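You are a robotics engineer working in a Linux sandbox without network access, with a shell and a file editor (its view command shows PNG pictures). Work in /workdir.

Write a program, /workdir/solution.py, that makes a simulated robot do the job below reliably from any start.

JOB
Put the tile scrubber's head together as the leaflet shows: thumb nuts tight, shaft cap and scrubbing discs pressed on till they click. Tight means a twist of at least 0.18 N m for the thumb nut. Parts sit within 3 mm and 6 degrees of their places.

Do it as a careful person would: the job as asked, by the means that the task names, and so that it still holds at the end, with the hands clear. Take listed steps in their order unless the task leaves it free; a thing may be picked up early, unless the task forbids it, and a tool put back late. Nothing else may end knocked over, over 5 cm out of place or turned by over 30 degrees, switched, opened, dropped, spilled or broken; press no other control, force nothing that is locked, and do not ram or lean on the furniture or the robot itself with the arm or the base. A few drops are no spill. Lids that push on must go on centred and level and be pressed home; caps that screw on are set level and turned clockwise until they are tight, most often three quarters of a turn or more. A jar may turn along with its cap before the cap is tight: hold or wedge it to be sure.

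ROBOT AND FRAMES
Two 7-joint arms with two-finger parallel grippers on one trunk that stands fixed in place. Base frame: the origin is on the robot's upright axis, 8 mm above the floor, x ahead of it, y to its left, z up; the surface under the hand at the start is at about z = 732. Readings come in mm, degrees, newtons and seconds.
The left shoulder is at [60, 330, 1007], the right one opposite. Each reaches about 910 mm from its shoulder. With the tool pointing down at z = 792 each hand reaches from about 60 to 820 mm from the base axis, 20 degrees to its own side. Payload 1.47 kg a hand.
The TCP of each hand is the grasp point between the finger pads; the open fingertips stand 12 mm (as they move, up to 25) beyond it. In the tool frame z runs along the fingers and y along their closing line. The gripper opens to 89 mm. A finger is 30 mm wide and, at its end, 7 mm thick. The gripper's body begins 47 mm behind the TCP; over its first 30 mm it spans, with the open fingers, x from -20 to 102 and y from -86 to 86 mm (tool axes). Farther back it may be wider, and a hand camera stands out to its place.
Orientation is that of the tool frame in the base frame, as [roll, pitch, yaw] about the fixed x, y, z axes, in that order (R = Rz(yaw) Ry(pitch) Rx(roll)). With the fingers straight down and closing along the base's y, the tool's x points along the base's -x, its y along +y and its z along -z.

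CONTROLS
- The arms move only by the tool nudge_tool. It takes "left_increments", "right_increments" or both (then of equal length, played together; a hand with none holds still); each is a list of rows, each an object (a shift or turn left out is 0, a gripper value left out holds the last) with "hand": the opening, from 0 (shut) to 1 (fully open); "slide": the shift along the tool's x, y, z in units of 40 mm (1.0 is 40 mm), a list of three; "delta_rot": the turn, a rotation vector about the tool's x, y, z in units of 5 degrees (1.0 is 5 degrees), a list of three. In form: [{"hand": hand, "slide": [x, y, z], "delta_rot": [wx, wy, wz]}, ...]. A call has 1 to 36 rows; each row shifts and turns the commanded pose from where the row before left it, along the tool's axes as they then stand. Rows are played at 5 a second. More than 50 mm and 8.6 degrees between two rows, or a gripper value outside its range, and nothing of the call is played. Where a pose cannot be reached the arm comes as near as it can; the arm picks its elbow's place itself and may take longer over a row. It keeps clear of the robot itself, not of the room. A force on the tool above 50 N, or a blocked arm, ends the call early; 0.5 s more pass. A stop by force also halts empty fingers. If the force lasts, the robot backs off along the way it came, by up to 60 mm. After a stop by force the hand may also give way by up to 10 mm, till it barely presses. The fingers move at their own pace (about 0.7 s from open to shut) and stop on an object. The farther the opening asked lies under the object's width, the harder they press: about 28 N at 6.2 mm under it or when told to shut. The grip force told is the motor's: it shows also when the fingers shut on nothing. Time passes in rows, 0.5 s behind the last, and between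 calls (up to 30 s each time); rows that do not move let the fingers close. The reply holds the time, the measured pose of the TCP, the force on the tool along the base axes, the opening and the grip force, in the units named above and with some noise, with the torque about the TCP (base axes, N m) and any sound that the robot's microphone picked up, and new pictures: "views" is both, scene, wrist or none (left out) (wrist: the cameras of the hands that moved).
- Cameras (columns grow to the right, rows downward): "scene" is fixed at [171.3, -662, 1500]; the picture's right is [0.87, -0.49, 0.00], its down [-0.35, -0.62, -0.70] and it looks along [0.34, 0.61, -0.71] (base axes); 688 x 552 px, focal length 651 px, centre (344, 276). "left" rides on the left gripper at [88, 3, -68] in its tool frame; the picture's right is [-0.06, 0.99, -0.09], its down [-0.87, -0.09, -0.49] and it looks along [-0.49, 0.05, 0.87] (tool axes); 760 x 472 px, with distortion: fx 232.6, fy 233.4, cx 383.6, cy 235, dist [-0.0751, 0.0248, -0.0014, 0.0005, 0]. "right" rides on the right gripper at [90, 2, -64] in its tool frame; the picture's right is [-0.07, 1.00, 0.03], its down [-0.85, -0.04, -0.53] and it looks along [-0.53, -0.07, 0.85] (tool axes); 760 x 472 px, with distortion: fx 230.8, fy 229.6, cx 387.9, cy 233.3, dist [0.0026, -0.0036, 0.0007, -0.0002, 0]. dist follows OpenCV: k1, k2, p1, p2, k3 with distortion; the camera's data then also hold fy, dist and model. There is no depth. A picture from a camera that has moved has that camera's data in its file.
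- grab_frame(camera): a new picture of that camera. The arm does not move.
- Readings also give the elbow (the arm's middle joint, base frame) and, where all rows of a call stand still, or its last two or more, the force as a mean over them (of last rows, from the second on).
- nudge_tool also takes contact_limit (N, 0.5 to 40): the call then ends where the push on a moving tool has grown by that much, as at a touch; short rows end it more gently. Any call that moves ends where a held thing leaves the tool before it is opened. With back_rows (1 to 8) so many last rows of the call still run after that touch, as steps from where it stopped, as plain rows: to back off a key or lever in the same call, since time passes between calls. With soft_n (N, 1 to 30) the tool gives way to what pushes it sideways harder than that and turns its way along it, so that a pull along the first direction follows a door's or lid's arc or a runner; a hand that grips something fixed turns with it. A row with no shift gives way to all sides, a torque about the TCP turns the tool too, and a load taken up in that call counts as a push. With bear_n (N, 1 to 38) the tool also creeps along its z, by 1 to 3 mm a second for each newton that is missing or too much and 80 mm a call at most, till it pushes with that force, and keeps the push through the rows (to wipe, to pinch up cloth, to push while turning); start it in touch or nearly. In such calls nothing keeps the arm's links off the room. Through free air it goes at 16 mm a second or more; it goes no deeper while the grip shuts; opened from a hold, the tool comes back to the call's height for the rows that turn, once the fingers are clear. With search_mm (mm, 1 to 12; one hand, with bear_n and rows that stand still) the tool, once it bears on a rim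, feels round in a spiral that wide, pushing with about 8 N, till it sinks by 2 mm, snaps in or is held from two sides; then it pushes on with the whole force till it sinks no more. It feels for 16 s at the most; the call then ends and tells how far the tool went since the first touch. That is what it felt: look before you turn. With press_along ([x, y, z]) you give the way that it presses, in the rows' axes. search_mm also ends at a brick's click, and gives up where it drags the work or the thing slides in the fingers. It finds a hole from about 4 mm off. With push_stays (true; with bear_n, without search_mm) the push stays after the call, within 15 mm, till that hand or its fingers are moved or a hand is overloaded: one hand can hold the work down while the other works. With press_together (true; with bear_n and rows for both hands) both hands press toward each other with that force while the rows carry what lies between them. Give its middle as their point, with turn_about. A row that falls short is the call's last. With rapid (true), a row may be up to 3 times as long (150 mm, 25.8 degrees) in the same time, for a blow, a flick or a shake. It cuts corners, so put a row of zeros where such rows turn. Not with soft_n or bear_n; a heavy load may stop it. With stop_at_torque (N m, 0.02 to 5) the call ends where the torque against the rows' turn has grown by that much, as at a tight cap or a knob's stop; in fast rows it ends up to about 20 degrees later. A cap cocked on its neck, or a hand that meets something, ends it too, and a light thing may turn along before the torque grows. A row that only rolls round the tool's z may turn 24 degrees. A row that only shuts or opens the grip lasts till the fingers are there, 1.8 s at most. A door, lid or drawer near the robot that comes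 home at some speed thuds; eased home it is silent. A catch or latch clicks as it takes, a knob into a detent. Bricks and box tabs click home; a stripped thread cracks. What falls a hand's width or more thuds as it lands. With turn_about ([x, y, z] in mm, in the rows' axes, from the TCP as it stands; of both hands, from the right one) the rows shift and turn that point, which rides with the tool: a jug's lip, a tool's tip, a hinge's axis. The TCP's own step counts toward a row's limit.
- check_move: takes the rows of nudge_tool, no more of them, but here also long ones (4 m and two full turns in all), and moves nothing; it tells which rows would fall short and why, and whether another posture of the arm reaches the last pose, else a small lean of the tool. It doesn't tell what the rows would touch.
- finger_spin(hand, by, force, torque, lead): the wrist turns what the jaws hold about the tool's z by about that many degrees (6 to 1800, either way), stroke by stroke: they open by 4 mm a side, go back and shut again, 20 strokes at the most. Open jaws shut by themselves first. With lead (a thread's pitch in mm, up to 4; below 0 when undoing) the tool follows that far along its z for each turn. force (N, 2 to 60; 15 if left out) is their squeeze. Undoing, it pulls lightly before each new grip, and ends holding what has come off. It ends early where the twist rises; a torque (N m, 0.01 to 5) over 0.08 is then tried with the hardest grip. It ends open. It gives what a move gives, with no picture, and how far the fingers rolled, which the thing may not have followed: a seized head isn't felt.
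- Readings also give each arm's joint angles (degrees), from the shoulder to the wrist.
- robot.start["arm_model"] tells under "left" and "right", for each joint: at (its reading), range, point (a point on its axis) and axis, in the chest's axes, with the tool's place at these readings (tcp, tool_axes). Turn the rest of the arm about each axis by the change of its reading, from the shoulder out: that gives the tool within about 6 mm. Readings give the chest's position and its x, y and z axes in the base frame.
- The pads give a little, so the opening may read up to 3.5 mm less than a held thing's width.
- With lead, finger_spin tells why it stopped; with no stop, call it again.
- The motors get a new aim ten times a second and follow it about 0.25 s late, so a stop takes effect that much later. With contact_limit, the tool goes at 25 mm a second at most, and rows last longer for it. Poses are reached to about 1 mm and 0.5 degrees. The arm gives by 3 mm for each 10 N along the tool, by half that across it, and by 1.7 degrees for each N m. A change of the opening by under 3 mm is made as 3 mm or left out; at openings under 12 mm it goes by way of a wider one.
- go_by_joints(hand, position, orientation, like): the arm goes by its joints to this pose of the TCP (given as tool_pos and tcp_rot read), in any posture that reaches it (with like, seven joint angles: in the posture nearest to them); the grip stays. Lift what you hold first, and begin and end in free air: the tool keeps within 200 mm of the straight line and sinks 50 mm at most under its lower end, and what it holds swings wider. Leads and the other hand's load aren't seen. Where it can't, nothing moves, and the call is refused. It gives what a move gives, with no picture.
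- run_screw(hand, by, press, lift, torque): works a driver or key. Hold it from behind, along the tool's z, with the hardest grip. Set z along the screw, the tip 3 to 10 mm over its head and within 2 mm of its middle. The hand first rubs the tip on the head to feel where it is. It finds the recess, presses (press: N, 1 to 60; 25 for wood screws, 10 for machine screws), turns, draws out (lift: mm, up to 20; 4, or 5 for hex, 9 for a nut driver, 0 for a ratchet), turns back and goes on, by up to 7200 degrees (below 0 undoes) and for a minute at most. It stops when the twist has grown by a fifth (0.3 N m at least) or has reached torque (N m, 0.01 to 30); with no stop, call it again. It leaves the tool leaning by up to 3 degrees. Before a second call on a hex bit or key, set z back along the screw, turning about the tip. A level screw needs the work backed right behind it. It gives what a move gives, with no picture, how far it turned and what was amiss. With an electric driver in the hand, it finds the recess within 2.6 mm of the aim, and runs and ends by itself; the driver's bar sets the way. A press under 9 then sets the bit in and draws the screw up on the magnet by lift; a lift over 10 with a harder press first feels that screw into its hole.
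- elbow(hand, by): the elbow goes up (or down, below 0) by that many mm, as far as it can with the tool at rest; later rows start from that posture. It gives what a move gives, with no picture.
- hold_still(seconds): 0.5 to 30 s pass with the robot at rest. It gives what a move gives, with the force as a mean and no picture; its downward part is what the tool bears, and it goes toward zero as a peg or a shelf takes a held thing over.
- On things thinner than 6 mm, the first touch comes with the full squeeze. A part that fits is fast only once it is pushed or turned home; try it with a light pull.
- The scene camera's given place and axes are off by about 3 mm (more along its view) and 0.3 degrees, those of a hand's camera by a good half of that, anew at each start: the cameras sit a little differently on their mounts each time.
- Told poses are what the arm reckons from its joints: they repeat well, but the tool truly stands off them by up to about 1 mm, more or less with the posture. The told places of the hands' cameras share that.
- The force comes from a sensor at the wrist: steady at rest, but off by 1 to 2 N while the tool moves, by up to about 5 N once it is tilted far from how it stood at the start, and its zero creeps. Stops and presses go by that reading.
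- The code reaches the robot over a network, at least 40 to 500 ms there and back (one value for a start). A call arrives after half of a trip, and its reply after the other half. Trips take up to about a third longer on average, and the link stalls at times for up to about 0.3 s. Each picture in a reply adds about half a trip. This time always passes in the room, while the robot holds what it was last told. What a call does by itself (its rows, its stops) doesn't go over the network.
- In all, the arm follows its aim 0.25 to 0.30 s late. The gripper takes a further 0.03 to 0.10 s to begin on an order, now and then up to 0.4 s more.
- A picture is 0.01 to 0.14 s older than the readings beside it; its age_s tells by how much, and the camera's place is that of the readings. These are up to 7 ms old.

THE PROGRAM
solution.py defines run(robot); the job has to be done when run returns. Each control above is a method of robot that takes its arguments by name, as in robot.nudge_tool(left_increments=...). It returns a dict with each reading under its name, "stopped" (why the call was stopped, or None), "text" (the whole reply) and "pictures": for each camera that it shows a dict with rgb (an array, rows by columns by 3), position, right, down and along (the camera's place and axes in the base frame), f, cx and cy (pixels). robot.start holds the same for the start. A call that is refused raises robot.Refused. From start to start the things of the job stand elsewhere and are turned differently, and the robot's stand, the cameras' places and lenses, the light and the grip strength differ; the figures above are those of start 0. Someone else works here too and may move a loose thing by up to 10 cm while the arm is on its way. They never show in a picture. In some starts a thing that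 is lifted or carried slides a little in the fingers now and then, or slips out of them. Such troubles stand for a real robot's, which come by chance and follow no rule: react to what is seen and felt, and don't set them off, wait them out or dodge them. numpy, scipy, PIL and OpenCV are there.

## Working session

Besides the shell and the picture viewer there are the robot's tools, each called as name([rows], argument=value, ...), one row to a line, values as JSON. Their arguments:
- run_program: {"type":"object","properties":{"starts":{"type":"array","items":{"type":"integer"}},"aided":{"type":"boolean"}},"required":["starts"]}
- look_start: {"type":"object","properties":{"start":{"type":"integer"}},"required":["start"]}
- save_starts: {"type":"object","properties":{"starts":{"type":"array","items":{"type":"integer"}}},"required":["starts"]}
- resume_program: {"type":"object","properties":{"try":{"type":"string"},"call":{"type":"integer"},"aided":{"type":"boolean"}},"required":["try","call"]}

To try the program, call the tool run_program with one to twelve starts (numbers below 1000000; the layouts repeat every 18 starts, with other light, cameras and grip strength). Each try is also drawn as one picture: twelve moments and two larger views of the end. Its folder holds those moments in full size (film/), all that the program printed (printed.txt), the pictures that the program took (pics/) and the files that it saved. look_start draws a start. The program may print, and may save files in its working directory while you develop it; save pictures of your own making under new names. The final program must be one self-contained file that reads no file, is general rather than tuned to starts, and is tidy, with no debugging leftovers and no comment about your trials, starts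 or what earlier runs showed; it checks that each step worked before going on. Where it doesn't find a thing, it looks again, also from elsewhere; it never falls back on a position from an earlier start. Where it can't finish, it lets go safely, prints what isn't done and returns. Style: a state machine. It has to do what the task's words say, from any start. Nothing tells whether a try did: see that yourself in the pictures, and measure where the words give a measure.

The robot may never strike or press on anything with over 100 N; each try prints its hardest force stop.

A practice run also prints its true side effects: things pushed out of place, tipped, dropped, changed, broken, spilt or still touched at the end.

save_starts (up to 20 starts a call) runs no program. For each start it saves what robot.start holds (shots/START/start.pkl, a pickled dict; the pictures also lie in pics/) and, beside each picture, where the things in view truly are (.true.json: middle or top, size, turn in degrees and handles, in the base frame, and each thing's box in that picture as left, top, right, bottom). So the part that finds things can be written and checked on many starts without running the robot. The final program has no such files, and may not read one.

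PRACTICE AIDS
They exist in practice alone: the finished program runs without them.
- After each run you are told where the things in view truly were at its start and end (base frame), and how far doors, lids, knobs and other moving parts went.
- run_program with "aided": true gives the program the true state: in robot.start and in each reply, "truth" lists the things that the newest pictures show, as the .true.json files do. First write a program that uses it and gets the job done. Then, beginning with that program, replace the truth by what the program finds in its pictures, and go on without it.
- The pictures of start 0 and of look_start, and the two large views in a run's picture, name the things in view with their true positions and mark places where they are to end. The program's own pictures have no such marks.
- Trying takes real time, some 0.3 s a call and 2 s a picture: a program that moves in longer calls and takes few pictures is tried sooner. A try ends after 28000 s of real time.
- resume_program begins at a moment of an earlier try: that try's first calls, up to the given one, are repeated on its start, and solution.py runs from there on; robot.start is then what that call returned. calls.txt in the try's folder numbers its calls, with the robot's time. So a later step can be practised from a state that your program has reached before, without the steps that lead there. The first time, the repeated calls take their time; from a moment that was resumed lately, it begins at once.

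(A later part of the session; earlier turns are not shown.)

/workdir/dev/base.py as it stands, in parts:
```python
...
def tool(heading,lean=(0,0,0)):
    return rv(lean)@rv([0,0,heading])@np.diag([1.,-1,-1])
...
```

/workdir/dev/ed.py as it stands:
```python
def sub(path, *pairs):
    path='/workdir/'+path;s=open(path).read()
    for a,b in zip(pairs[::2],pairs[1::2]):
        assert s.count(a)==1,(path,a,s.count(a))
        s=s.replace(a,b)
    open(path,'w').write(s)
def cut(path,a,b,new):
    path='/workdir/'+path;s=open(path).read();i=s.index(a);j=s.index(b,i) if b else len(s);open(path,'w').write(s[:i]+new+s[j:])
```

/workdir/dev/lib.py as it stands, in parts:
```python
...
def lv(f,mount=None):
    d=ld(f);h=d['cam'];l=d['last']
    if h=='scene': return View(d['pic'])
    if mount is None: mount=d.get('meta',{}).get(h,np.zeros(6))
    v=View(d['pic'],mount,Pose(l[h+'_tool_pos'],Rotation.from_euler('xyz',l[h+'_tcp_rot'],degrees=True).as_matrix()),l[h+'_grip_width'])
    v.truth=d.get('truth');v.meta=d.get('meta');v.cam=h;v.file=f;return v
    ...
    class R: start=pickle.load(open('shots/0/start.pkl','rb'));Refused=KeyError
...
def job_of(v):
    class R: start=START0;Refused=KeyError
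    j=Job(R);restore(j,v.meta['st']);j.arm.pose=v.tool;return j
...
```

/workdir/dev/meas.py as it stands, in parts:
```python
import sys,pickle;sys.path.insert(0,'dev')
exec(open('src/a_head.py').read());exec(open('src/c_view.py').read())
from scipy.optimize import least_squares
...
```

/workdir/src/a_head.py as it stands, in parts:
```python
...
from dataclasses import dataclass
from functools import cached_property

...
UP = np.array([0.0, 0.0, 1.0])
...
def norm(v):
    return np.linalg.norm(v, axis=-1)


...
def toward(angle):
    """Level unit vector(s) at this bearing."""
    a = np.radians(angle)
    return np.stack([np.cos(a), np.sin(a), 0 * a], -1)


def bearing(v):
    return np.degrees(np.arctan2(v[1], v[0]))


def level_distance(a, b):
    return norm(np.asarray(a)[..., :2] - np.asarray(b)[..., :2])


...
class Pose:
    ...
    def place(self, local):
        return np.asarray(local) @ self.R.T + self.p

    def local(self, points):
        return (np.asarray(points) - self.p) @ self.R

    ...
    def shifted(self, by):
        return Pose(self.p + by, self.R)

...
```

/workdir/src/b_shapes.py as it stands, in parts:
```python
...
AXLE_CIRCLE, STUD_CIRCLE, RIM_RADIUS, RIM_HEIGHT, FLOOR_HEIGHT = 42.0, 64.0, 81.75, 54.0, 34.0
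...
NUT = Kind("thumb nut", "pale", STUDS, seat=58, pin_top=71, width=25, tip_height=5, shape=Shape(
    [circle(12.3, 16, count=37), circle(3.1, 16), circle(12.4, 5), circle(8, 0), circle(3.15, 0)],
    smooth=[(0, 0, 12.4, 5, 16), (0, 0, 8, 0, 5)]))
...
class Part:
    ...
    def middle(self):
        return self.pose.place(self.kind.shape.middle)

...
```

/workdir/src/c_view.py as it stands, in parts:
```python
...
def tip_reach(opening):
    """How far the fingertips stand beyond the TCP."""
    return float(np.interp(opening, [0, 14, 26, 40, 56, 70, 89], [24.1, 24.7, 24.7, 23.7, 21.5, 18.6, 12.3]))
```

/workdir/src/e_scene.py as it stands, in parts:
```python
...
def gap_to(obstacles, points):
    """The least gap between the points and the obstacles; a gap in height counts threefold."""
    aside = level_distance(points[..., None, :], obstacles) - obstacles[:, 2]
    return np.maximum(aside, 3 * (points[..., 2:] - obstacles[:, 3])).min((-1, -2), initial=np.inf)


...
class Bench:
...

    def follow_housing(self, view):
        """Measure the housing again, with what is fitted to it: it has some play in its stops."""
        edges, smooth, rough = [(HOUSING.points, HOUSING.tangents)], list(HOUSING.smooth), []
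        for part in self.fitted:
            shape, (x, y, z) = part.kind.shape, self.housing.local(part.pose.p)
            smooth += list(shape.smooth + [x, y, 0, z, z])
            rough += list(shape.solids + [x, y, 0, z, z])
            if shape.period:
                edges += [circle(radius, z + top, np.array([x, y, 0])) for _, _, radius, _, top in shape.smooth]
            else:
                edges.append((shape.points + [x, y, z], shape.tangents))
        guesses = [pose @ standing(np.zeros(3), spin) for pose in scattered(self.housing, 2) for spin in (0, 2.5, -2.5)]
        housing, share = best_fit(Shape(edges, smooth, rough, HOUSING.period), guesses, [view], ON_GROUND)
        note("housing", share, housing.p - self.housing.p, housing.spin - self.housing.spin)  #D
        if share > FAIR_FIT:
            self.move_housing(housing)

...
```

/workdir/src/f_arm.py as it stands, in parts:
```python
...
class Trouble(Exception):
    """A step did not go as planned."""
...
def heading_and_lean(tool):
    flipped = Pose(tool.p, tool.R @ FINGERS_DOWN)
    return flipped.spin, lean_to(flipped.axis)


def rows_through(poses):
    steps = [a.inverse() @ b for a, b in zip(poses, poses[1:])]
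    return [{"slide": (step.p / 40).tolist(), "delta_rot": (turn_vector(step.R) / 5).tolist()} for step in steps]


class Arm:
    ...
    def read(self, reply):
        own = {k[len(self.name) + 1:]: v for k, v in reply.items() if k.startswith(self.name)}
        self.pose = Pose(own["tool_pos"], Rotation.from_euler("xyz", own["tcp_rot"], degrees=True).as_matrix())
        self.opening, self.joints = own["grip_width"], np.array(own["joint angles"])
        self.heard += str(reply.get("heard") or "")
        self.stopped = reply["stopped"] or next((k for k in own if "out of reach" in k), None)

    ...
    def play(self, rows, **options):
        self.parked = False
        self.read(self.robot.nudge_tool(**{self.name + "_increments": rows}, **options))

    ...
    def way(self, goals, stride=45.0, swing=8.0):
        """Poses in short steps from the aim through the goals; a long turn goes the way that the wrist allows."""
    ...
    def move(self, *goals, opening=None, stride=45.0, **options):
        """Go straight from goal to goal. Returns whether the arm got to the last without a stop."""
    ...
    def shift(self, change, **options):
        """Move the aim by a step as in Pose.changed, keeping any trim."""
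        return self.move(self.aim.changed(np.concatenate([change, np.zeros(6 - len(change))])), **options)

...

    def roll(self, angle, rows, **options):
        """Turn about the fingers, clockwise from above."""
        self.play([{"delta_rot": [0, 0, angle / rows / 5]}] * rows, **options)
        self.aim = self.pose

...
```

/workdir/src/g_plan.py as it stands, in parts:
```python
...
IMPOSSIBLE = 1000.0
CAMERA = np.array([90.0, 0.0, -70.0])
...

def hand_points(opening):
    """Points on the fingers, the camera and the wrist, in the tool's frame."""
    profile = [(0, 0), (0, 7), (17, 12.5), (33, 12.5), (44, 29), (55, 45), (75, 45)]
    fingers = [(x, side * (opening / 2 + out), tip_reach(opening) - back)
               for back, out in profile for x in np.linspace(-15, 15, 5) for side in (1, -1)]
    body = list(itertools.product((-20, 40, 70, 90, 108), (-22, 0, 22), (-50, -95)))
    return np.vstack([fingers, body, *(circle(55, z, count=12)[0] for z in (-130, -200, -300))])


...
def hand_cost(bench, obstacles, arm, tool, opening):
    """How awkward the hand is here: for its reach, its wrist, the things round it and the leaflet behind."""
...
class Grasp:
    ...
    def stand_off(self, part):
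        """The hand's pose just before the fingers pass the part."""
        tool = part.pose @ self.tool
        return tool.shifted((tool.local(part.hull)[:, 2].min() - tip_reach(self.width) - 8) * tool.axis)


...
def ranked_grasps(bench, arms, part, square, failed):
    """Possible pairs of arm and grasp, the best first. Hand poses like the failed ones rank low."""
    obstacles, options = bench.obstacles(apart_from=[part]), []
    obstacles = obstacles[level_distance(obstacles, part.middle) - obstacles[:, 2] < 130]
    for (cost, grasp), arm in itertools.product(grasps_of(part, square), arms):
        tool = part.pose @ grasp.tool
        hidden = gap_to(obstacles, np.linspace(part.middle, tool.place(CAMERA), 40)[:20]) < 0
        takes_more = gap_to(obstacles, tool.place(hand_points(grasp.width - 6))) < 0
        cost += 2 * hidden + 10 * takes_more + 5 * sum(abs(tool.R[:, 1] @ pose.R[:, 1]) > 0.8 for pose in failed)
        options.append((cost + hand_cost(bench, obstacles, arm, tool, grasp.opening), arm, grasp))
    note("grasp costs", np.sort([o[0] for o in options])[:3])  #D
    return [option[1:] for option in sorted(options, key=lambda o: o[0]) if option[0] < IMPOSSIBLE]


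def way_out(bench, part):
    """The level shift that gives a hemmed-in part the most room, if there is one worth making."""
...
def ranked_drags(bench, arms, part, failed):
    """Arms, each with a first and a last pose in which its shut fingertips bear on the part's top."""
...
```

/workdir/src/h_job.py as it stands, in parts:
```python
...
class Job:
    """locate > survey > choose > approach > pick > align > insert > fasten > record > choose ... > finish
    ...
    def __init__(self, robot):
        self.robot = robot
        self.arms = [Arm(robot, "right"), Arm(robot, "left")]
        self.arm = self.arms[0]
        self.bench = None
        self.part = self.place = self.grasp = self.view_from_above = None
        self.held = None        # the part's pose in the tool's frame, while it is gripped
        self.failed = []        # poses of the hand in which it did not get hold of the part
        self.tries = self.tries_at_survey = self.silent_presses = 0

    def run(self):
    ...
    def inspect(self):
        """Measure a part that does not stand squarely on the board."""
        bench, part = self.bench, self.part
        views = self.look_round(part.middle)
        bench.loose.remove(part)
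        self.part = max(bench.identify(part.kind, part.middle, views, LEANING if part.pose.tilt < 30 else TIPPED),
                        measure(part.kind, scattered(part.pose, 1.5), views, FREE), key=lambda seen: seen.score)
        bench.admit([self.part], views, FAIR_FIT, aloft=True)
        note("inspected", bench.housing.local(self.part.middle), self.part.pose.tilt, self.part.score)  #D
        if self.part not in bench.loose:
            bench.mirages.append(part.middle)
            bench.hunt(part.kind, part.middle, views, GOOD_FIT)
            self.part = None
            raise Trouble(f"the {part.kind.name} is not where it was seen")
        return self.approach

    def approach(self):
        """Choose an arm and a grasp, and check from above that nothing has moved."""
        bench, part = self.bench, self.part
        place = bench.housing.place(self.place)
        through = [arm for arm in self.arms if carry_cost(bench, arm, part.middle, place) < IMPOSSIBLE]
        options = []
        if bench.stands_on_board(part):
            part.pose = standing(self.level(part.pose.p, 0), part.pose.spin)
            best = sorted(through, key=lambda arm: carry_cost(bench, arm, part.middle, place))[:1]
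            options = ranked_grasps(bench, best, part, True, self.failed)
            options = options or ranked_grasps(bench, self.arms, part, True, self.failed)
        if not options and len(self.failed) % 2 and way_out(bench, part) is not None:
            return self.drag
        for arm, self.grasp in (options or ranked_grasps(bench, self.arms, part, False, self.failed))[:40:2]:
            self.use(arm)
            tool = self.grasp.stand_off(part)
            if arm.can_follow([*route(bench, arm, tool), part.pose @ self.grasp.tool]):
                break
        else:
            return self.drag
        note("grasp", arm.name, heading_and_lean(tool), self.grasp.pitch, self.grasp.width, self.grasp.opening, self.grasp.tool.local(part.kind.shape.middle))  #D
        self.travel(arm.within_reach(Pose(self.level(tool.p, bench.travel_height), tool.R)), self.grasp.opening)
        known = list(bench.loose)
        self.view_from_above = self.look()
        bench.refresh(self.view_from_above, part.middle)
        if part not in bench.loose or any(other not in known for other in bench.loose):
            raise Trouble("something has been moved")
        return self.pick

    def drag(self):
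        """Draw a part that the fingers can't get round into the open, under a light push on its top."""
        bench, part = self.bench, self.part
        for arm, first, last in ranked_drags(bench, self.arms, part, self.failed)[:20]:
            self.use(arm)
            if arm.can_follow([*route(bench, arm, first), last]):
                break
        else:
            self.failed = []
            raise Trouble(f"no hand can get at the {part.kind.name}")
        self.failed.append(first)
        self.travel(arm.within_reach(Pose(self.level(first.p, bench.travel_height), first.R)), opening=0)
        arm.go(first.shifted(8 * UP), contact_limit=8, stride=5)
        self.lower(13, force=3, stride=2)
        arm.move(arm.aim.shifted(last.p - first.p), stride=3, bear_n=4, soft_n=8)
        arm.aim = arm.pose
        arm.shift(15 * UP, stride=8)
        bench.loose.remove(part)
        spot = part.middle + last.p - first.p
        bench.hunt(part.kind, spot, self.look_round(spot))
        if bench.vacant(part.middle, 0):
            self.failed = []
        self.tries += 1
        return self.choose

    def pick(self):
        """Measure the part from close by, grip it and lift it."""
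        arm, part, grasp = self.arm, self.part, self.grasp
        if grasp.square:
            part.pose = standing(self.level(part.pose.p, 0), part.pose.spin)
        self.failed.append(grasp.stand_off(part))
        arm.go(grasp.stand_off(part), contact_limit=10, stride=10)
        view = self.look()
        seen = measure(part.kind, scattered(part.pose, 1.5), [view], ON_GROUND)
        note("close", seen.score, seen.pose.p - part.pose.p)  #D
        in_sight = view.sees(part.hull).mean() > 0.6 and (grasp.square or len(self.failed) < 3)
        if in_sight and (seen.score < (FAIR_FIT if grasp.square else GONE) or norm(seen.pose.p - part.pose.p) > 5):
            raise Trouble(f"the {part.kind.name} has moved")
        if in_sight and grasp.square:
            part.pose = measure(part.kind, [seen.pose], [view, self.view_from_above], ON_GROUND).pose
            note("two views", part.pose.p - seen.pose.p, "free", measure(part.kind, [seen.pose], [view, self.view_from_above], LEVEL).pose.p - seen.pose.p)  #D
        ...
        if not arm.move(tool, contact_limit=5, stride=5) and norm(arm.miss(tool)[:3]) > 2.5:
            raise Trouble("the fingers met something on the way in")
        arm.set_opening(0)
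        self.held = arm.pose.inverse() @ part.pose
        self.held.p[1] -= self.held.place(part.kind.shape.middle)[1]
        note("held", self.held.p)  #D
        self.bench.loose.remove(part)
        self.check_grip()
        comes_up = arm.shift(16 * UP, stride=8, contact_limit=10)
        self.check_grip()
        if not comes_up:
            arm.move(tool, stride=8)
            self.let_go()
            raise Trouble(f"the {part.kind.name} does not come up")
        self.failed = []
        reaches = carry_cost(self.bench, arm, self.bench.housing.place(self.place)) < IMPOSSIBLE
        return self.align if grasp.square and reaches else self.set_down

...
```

View /workdir/m.png

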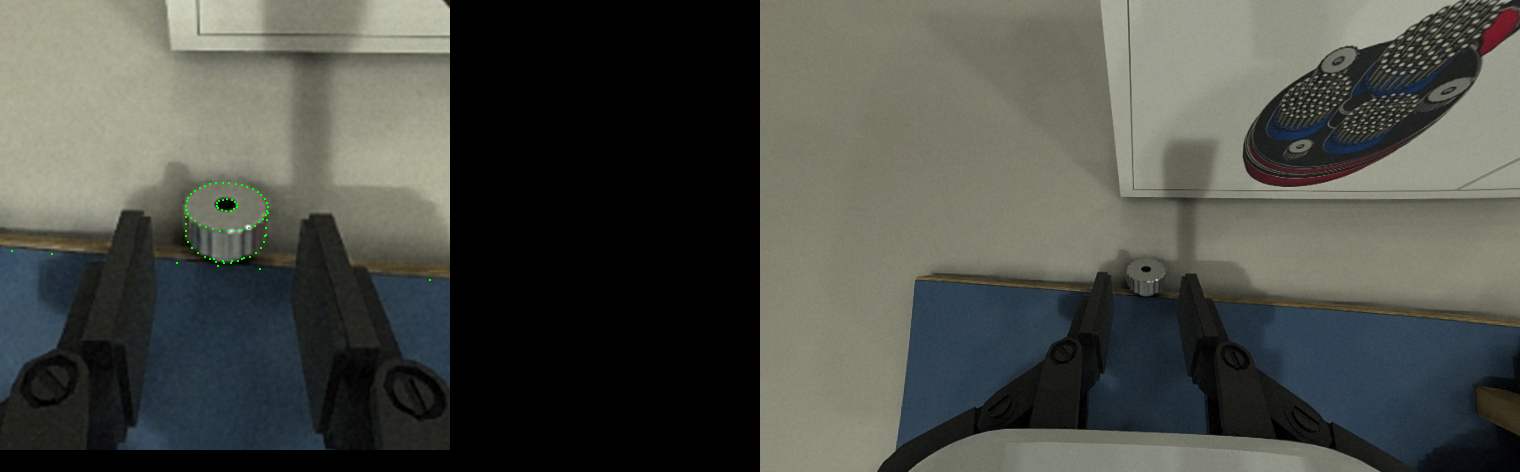

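```bash
cd /workdir && python3 - <<'P'
exec(open('dev/ed.py').read())
sub('src/a_head.py',"from functools import cached_property","from functools import cached_property, lru_cache")
sub('src/g_plan.py',
"def hand_points(opening):","@lru_cache(maxsize=64)\ndef hand_points(opening):",
"""    body = list(""",
"""    fingers += [(x, side * (opening / 2 + out), tip_reach(opening) - back)
                for back, out, x, side in itertools.product((4, 8, 12, 22, 27), (0, 8), (-15, 15), (1, -1))]
    body = list(""",
"""        hidden = gap_to(obstacles, np.linspace(part.middle, tool.place(CAMERA), 40)[:20]) < 0
        takes_more = gap_to(obstacles, tool.place(hand_points(grasp.width - 6))) < 0
        cost += 2 * hidden + 10 * takes_more + 5 * sum(abs(tool.R[:, 1] @ pose.R[:, 1]) > 0.8 for pose in failed)
        options.append((cost + hand_cost(bench, obstacles, arm, tool, grasp.opening), arm, grasp))
""",
"""        cost += hand_cost(bench, obstacles, arm, tool, grasp.opening)
        if cost < IMPOSSIBLE:
            hidden = gap_to(obstacles, np.linspace(part.middle, tool.place(CAMERA), 40)[:20]) < 0
            takes_more = gap_to(obstacles, tool.place(hand_points(grasp.width - 6))) < 0
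            alike = sum(abs(tool.R[:, 1] @ pose.R[:, 1]) > 0.8 for pose in failed)
            same = sum(norm(tool.local(pose.p)[:2]) < 2.5 and tool.axis @ pose.axis > 0.99 for pose in failed)
            options.append((cost + 2 * hidden + 10 * takes_more + 5 * alike + 4 * same, arm, grasp))
""",
"    return [option[1:] for option in sorted(options, key=lambda o: o[0]) if option[0] < IMPOSSIBLE]",
"    return [option[1:] for option in sorted(options, key=lambda o: o[0])]")
sub('src/e_scene.py',
"""    def follow_housing(self, view):""",
'''    def out_from_under(self, part):
        """The level shift that takes a part out from under the housing's overhang, if it has rolled there."""
        under = RIM_RADIUS + 5 - level_distance(part.hull, self.housing.p).min()
        low = part.middle[2] - self.housing.p[2] < FLOOR_HEIGHT
        return low * max(0, under) * toward(bearing(part.middle - self.housing.p))

    def follow_housing(self, view):''')
sub('src/h_job.py',
"""        if not options and len(self.failed) % 2 and way_out(bench, part) is not None:
""",
"""        if not options and self.may_drag and ranked_drags(bench, self.arms, part, self.failed):
""",
"""        else:
            self.failed = []
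            raise Trouble(f"no hand""","""        else:
            raise Trouble(f"no hand""",
"""        bench, part = self.bench, self.part
        for arm, first, last in""",
"""        bench, part, self.may_drag = self.bench, self.part, False
        for arm, first, last in""",
"""        self.tries = self.tries_at_survey = self.silent""",
"""        self.may_drag = False   # whether a grasp has failed since the part was last dragged
        self.tries = self.tries_at_survey = self.silent""",
"""        self.failed.append(grasp.stand_off(part))
""","""        self.failed.append(grasp.stand_off(part))
        self.may_drag = True
""",
"""        self.failed = []
        reaches =""","""        self.failed, self.may_drag = [], False
        reaches =""",
"""        arm.move(arm.aim.shifted(last.p - first.p), stride=3, bear_n=4, soft_n=8)
        arm.aim = arm.pose
""","""        arm.wipe(last.p - first.p, force=5)
""",
"""        comes_up = arm.shift(16 * UP, stride=8, contact_limit=10)
""","""        comes_up = arm.shift(16 * UP + self.bench.out_from_under(part), stride=8, contact_limit=10)
""")
sub('src/f_arm.py',
"""    def roll(self""",
'''    def wipe(self, by, force):
        """Build up this push along the fingers, and keep it through a slow shift."""
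        self.play([{}] * 8 + rows_through(self.way([self.aim.shifted(by)], stride=2)), bear_n=force, soft_n=3 * force)
        self.aim = self.pose

    def roll(self''')
P
cat > dev/t3.py <<'P'
exec(open('dev/lib.py').read())
def note(*a): print(*a)
v=lv('runs/023_start116/v0233.pkl');j=job_of(v);b=j.bench
t=time.time();a,g=ranked_grasps(b,j.arms,j.part,False,[])[0];print(time.time()-t,a.name,heading_and_lean(j.part.pose@g.tool),g.pitch,g.opening,g.tool.local(NUT.shape.middle))
P
python3 dev/t3.py
cat > dev/xstop.py <<'P'


_record=Job.record
def record(self):
    _record(self);return self.finish
Job.record=record
_approach=Job.approach
def approach(self):
    if not hasattr(self,'once'): self.once=self.may_drag=True
    return _approach(self)
Job.approach=approach
P
EXTRA=dev/xstop.py dev/mk runs/022_start116/s0403_inspect.pkl
```

```text
grasp costs [14.15 14.59 14.77]
0.9538857936859131 left (np.float64(5.755689671999396), array([  3.02, -29.92,  -0.  ])) 90 36.8 [-9.5  0.  19.7]
1803 solution.py
```

resume_program(try="022_start116", call=403)

```text
start 116: the program ran to its end; ended at 1122 s after 122 calls; force stops 0; side effects: none; picture: runs/024_start116/film.png
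truly, at the start (base frame, mm): brass pinion middle [462.0, 203.0, 760.0], turned 157.0 degrees; gear cover middle [649.0, -257.0, 761.0], turned 83.0 degrees; bronze bush middle [719.0, 168.0, 760.0], turned 99.0 degrees; nylon gear middle [464.0, -315.0, 766.0], turned 173.0 degrees; bronze bush middle [543.0, 259.0, 760.0], turned -100.0 degrees; nylon gear middle [567.0, -98.0, 766.0], turned 64.0 degrees; bronze bush middle [512.0, 134.0, 760.0], turned 158.0 degrees; nylon gear middle [681.0, -101.0, 766.0], turned 130.0 degrees; shaft cap middle [416.0, -132.0, 745.0], turned -31.0 degrees; thumb nut middle [764.0, 273.0, 750.0], turned 75.0 degrees; scrubbing disc middle [622.0, 271.0, 765.0], turned 35.0 degrees; thumb nut middle [577.0, 138.0, 757.0], turned 74.0 degrees; scrubbing disc middle [558.0, 413.0, 765.0], turned -30.0 degrees; thumb nut middle [437.0, 394.0, 757.0], turned 36.0 degrees; scrubbing disc middle [494.0, 11.0, 765.0], turned -95.0 degrees; scrubber housing middle [648.0, 38.0, 785.0], turned -87.0 degrees
truly, at the end (base frame, mm): gear cover middle [619.0, 37.0, 815.0], turned 153.0 degrees; nylon gear middle [596.0, 71.0, 803.0], turned -141.0 degrees; nylon gear middle [661.0, 38.0, 803.0], turned 72.0 degrees; nylon gear middle [600.0, -1.0, 803.0], turned 145.0 degrees; thumb nut middle [764.0, 273.0, 749.0], turned 69.0 degrees; scrubbing disc middle [622.0, 271.0, 765.0], turned 35.0 degrees; thumb nut middle [654.0, -18.0, 815.0], turned 24.0 degrees; scrubbing disc middle [558.0, 413.0, 765.0], turned -30.0 degrees; thumb nut middle [647.0, 93.0, 815.0], turned 100.0 degrees; scrubbing disc middle [494.0, 11.0, 765.0], turned -95.0 degrees
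Not fitted: thumb nut, scrubbing disc, scrubbing disc, scrubbing disc
```

```bash
cd /workdir && dev/lg 024_start116 8 100 150 | grep -v "STATE [cra]\|w60\.\|w59\.\|way up\|hunted" | head -36
```

```text
# inspected [-3.96 89.21  8.93] 175.6 0.51
# drag costs [7.59 7.72 7.74] [ 0. 30.  0.]
# STATE drag
# drag costs [7.59 7.72 7.74] [ 0. 30.  0.]
12 t767.0 l n=23 P[608.5,141.2,890.5] R[-90.2] F[-0.1,-0.8,0.0] Tz-0.01 w0.0 
13 t771.4 l n=19 cl=8 P[608.2,141.3,799.0] R[-90.0] F[-0.7,-0.7,0.3] Tz0.0 w0.0 
14 t773.5 l n=7 cl=3 P[608.7,140.6,789.7] R[-90.0] F[-1.0,-0.6,0.8] Tz-0.01 w0.0 { row 7: touch}
15 t778.7 l n=23 bear_n=5 soft_n=15 P[609.0,167.5,773.3] R[-90.2] F[-1.3,-4.8,4.6] Tz0.01 w0.0 
16 t779.7 l n=2 P[608.5,171.1,784.5] R[-90.1] F[-1.0,-0.7,-0.6] Tz0.0 w0.0 
17 t781.0 l n=3 P[608.0,170.9,890.1] R[-90.1] F[-0.4,-0.3,-0.1] Tz-0.02 w0.0 
# PART thumb nut [-3.61 89.75  8.68] 176.8 to [-64.   0.   0.]
# STATE inspect
# inspected [-3.72 89.83  8.45] 177.88 0.52
# grasp costs [37.13 38.39 38.92]
# grasp left (np.float64(101.8363239588284), array([-2.07, -0.43,  0.  ])) 180 16.0 22.0 [-11.    0.   28.7]
37 t818.5 l n=3 P[606.8,138.3,889.9] R[179.9,2.1,101.5] F[-0.5,-0.5,-0.2] Tz-0.01 w21.9 
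# STATE pick
39 t823.0 l n=10 cl=10 P[607.0,137.8,798.5] R[180.0,2.1,102.0] F[-0.3,-0.6,0.2] Tz-0.02 w21.9 
# close 0.53 [-0.05  0.74  0.  ]
41 t824.6 l n=3 cl=5 P[606.9,137.8,786.4] R[180.0,2.1,102.0] F[-0.5,-0.8,0.0] Tz-0.01 w21.9 
42 t825.6 l n=1 P[606.8,137.8,786.5] R[180.0,2.1,102.0] F[-1.0,-0.7,0.0] Tz-0.01 w15.6 
# held [-10.85   0.    20.71]
43 t826.9 l n=3 cl=10 P[605.5,147.3,802.4] R[180.0,2.1,102.0] F[-0.5,-0.8,-0.6] Tz-0.01 w15.6 
# STATE set_down
# set down costs [34.84 34.88 34.9 ]
45 t835.5 l n=36 P[491.1,170.7,851.6] R[161.7,-71.9,-71.2] F[0.8,-1.9,-2.6] Tz-0.14 w15.6 
46 t836.9 l n=4 P[488.2,171.1,796.6] R[-179.3,-75.2,-90.9] F[0.8,-2.1,-2.3] Tz-0.13 w15.6 
47 t839.5 l n=10 cl=2.5 P[487.8,171.4,781.9] R[-179.4,-74.9,-90.9] F[0.9,-2.1,-2.3] Tz-0.17 w15.6 { row 10: touch}
48 t840.5 l n=1 P[487.7,171.4,782.0] R[-179.4,-74.9,-90.9] F[0.9,-1.9,-2.2] Tz-0.17 w21.6 
49 t842.0 l n=4 P[488.3,196.0,800.5] R[-179.3,-74.9,-91.0] F[0.9,-2.2,-2.0] Tz-0.16 w21.6 
50 t843.2 l n=3 P[487.5,195.4,890.1] R[-179.6,-74.8,-90.7] F[0.8,-1.9,-2.4] Tz-0.15 w21.6 
# PART thumb nut [-125.39  121.03   12.6 ] 83.94 to [ 32.   -55.43   0.  ]
# STATE inspect
# inspected [-125.72  120.63   12.66] 82.88 0.41
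# grasp costs [4.99 5.1  5.23]
# grasp left (np.float64(-83.75516188366859), array([22.74,  2.49,  0.  ])) 60 24.8 36.8 [-2.17  0.   20.95]
```

```bash
cd /workdir && wc -l src/*.py && grep -n "drag\|way_out\|wipe" src/*.py && cat dev/mk
```

```text
  100 src/a_head.py
  145 src/b_shapes.py
  130 src/c_view.py
   81 src/d_fit.py
   32 src/e_find.py
  331 src/e_scene.py
  168 src/f_arm.py
  212 src/g_plan.py
  537 src/h_job.py
 1736 total
src/f_arm.py:156:    def wipe(self, by, force):
src/g_plan.py:115:def way_out(bench, part):
src/g_plan.py:133:def ranked_drags(bench, arms, part, failed):
src/g_plan.py:135:    shift, hull = way_out(bench, part), part.hull
src/g_plan.py:147:    note("drag costs", np.sort([o[0] for o in options])[:3], shift)  #D
src/h_job.py:23:    fasten leads to press, screw or verify. A part that has fallen over is measured by inspect; drag gets it
src/h_job.py:35:        self.may_drag = False   # whether a grasp has failed since the part was last dragged
src/h_job.py:249:        if not options and self.may_drag and ranked_drags(bench, self.arms, part, self.failed):
src/h_job.py:250:            return self.drag
src/h_job.py:257:            return self.drag
src/h_job.py:267:    def drag(self):
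src/h_job.py:269:        bench, part, self.may_drag = self.bench, self.part, False
src/h_job.py:270:        for arm, first, last in ranked_drags(bench, self.arms, part, self.failed)[:20]:
src/h_job.py:280:        arm.wipe(last.p - first.p, force=5)
src/h_job.py:296:        self.may_drag = True
src/h_job.py:322:        self.failed, self.may_drag = [], False
#!/bin/bash
# mk            -> dev build;  mk final -> clean build;  mk STATEFILE -> dev build resuming from that state
cd /workdir
if [ "$1" = final ]; then cat src/*.py | grep -v '#D$' > solution.py
else
  cat src/*.py dev/spy.py > solution.py
  [ -n "$EXTRA" ] && cat $EXTRA >> solution.py
  if [ -n "$1" ]; then
    python3 - "$1" <<'P'
import sys
s=open('solution.py').read()
s=s.replace("        state = self.locate\n","        state = restore(self, pickle.loads(%r))\n"%open(sys.argv[1],'rb').read())
open('solution.py','w').write(s)
P
  fi
fi
python3 -c "import solution" && wc -l solution.py
```

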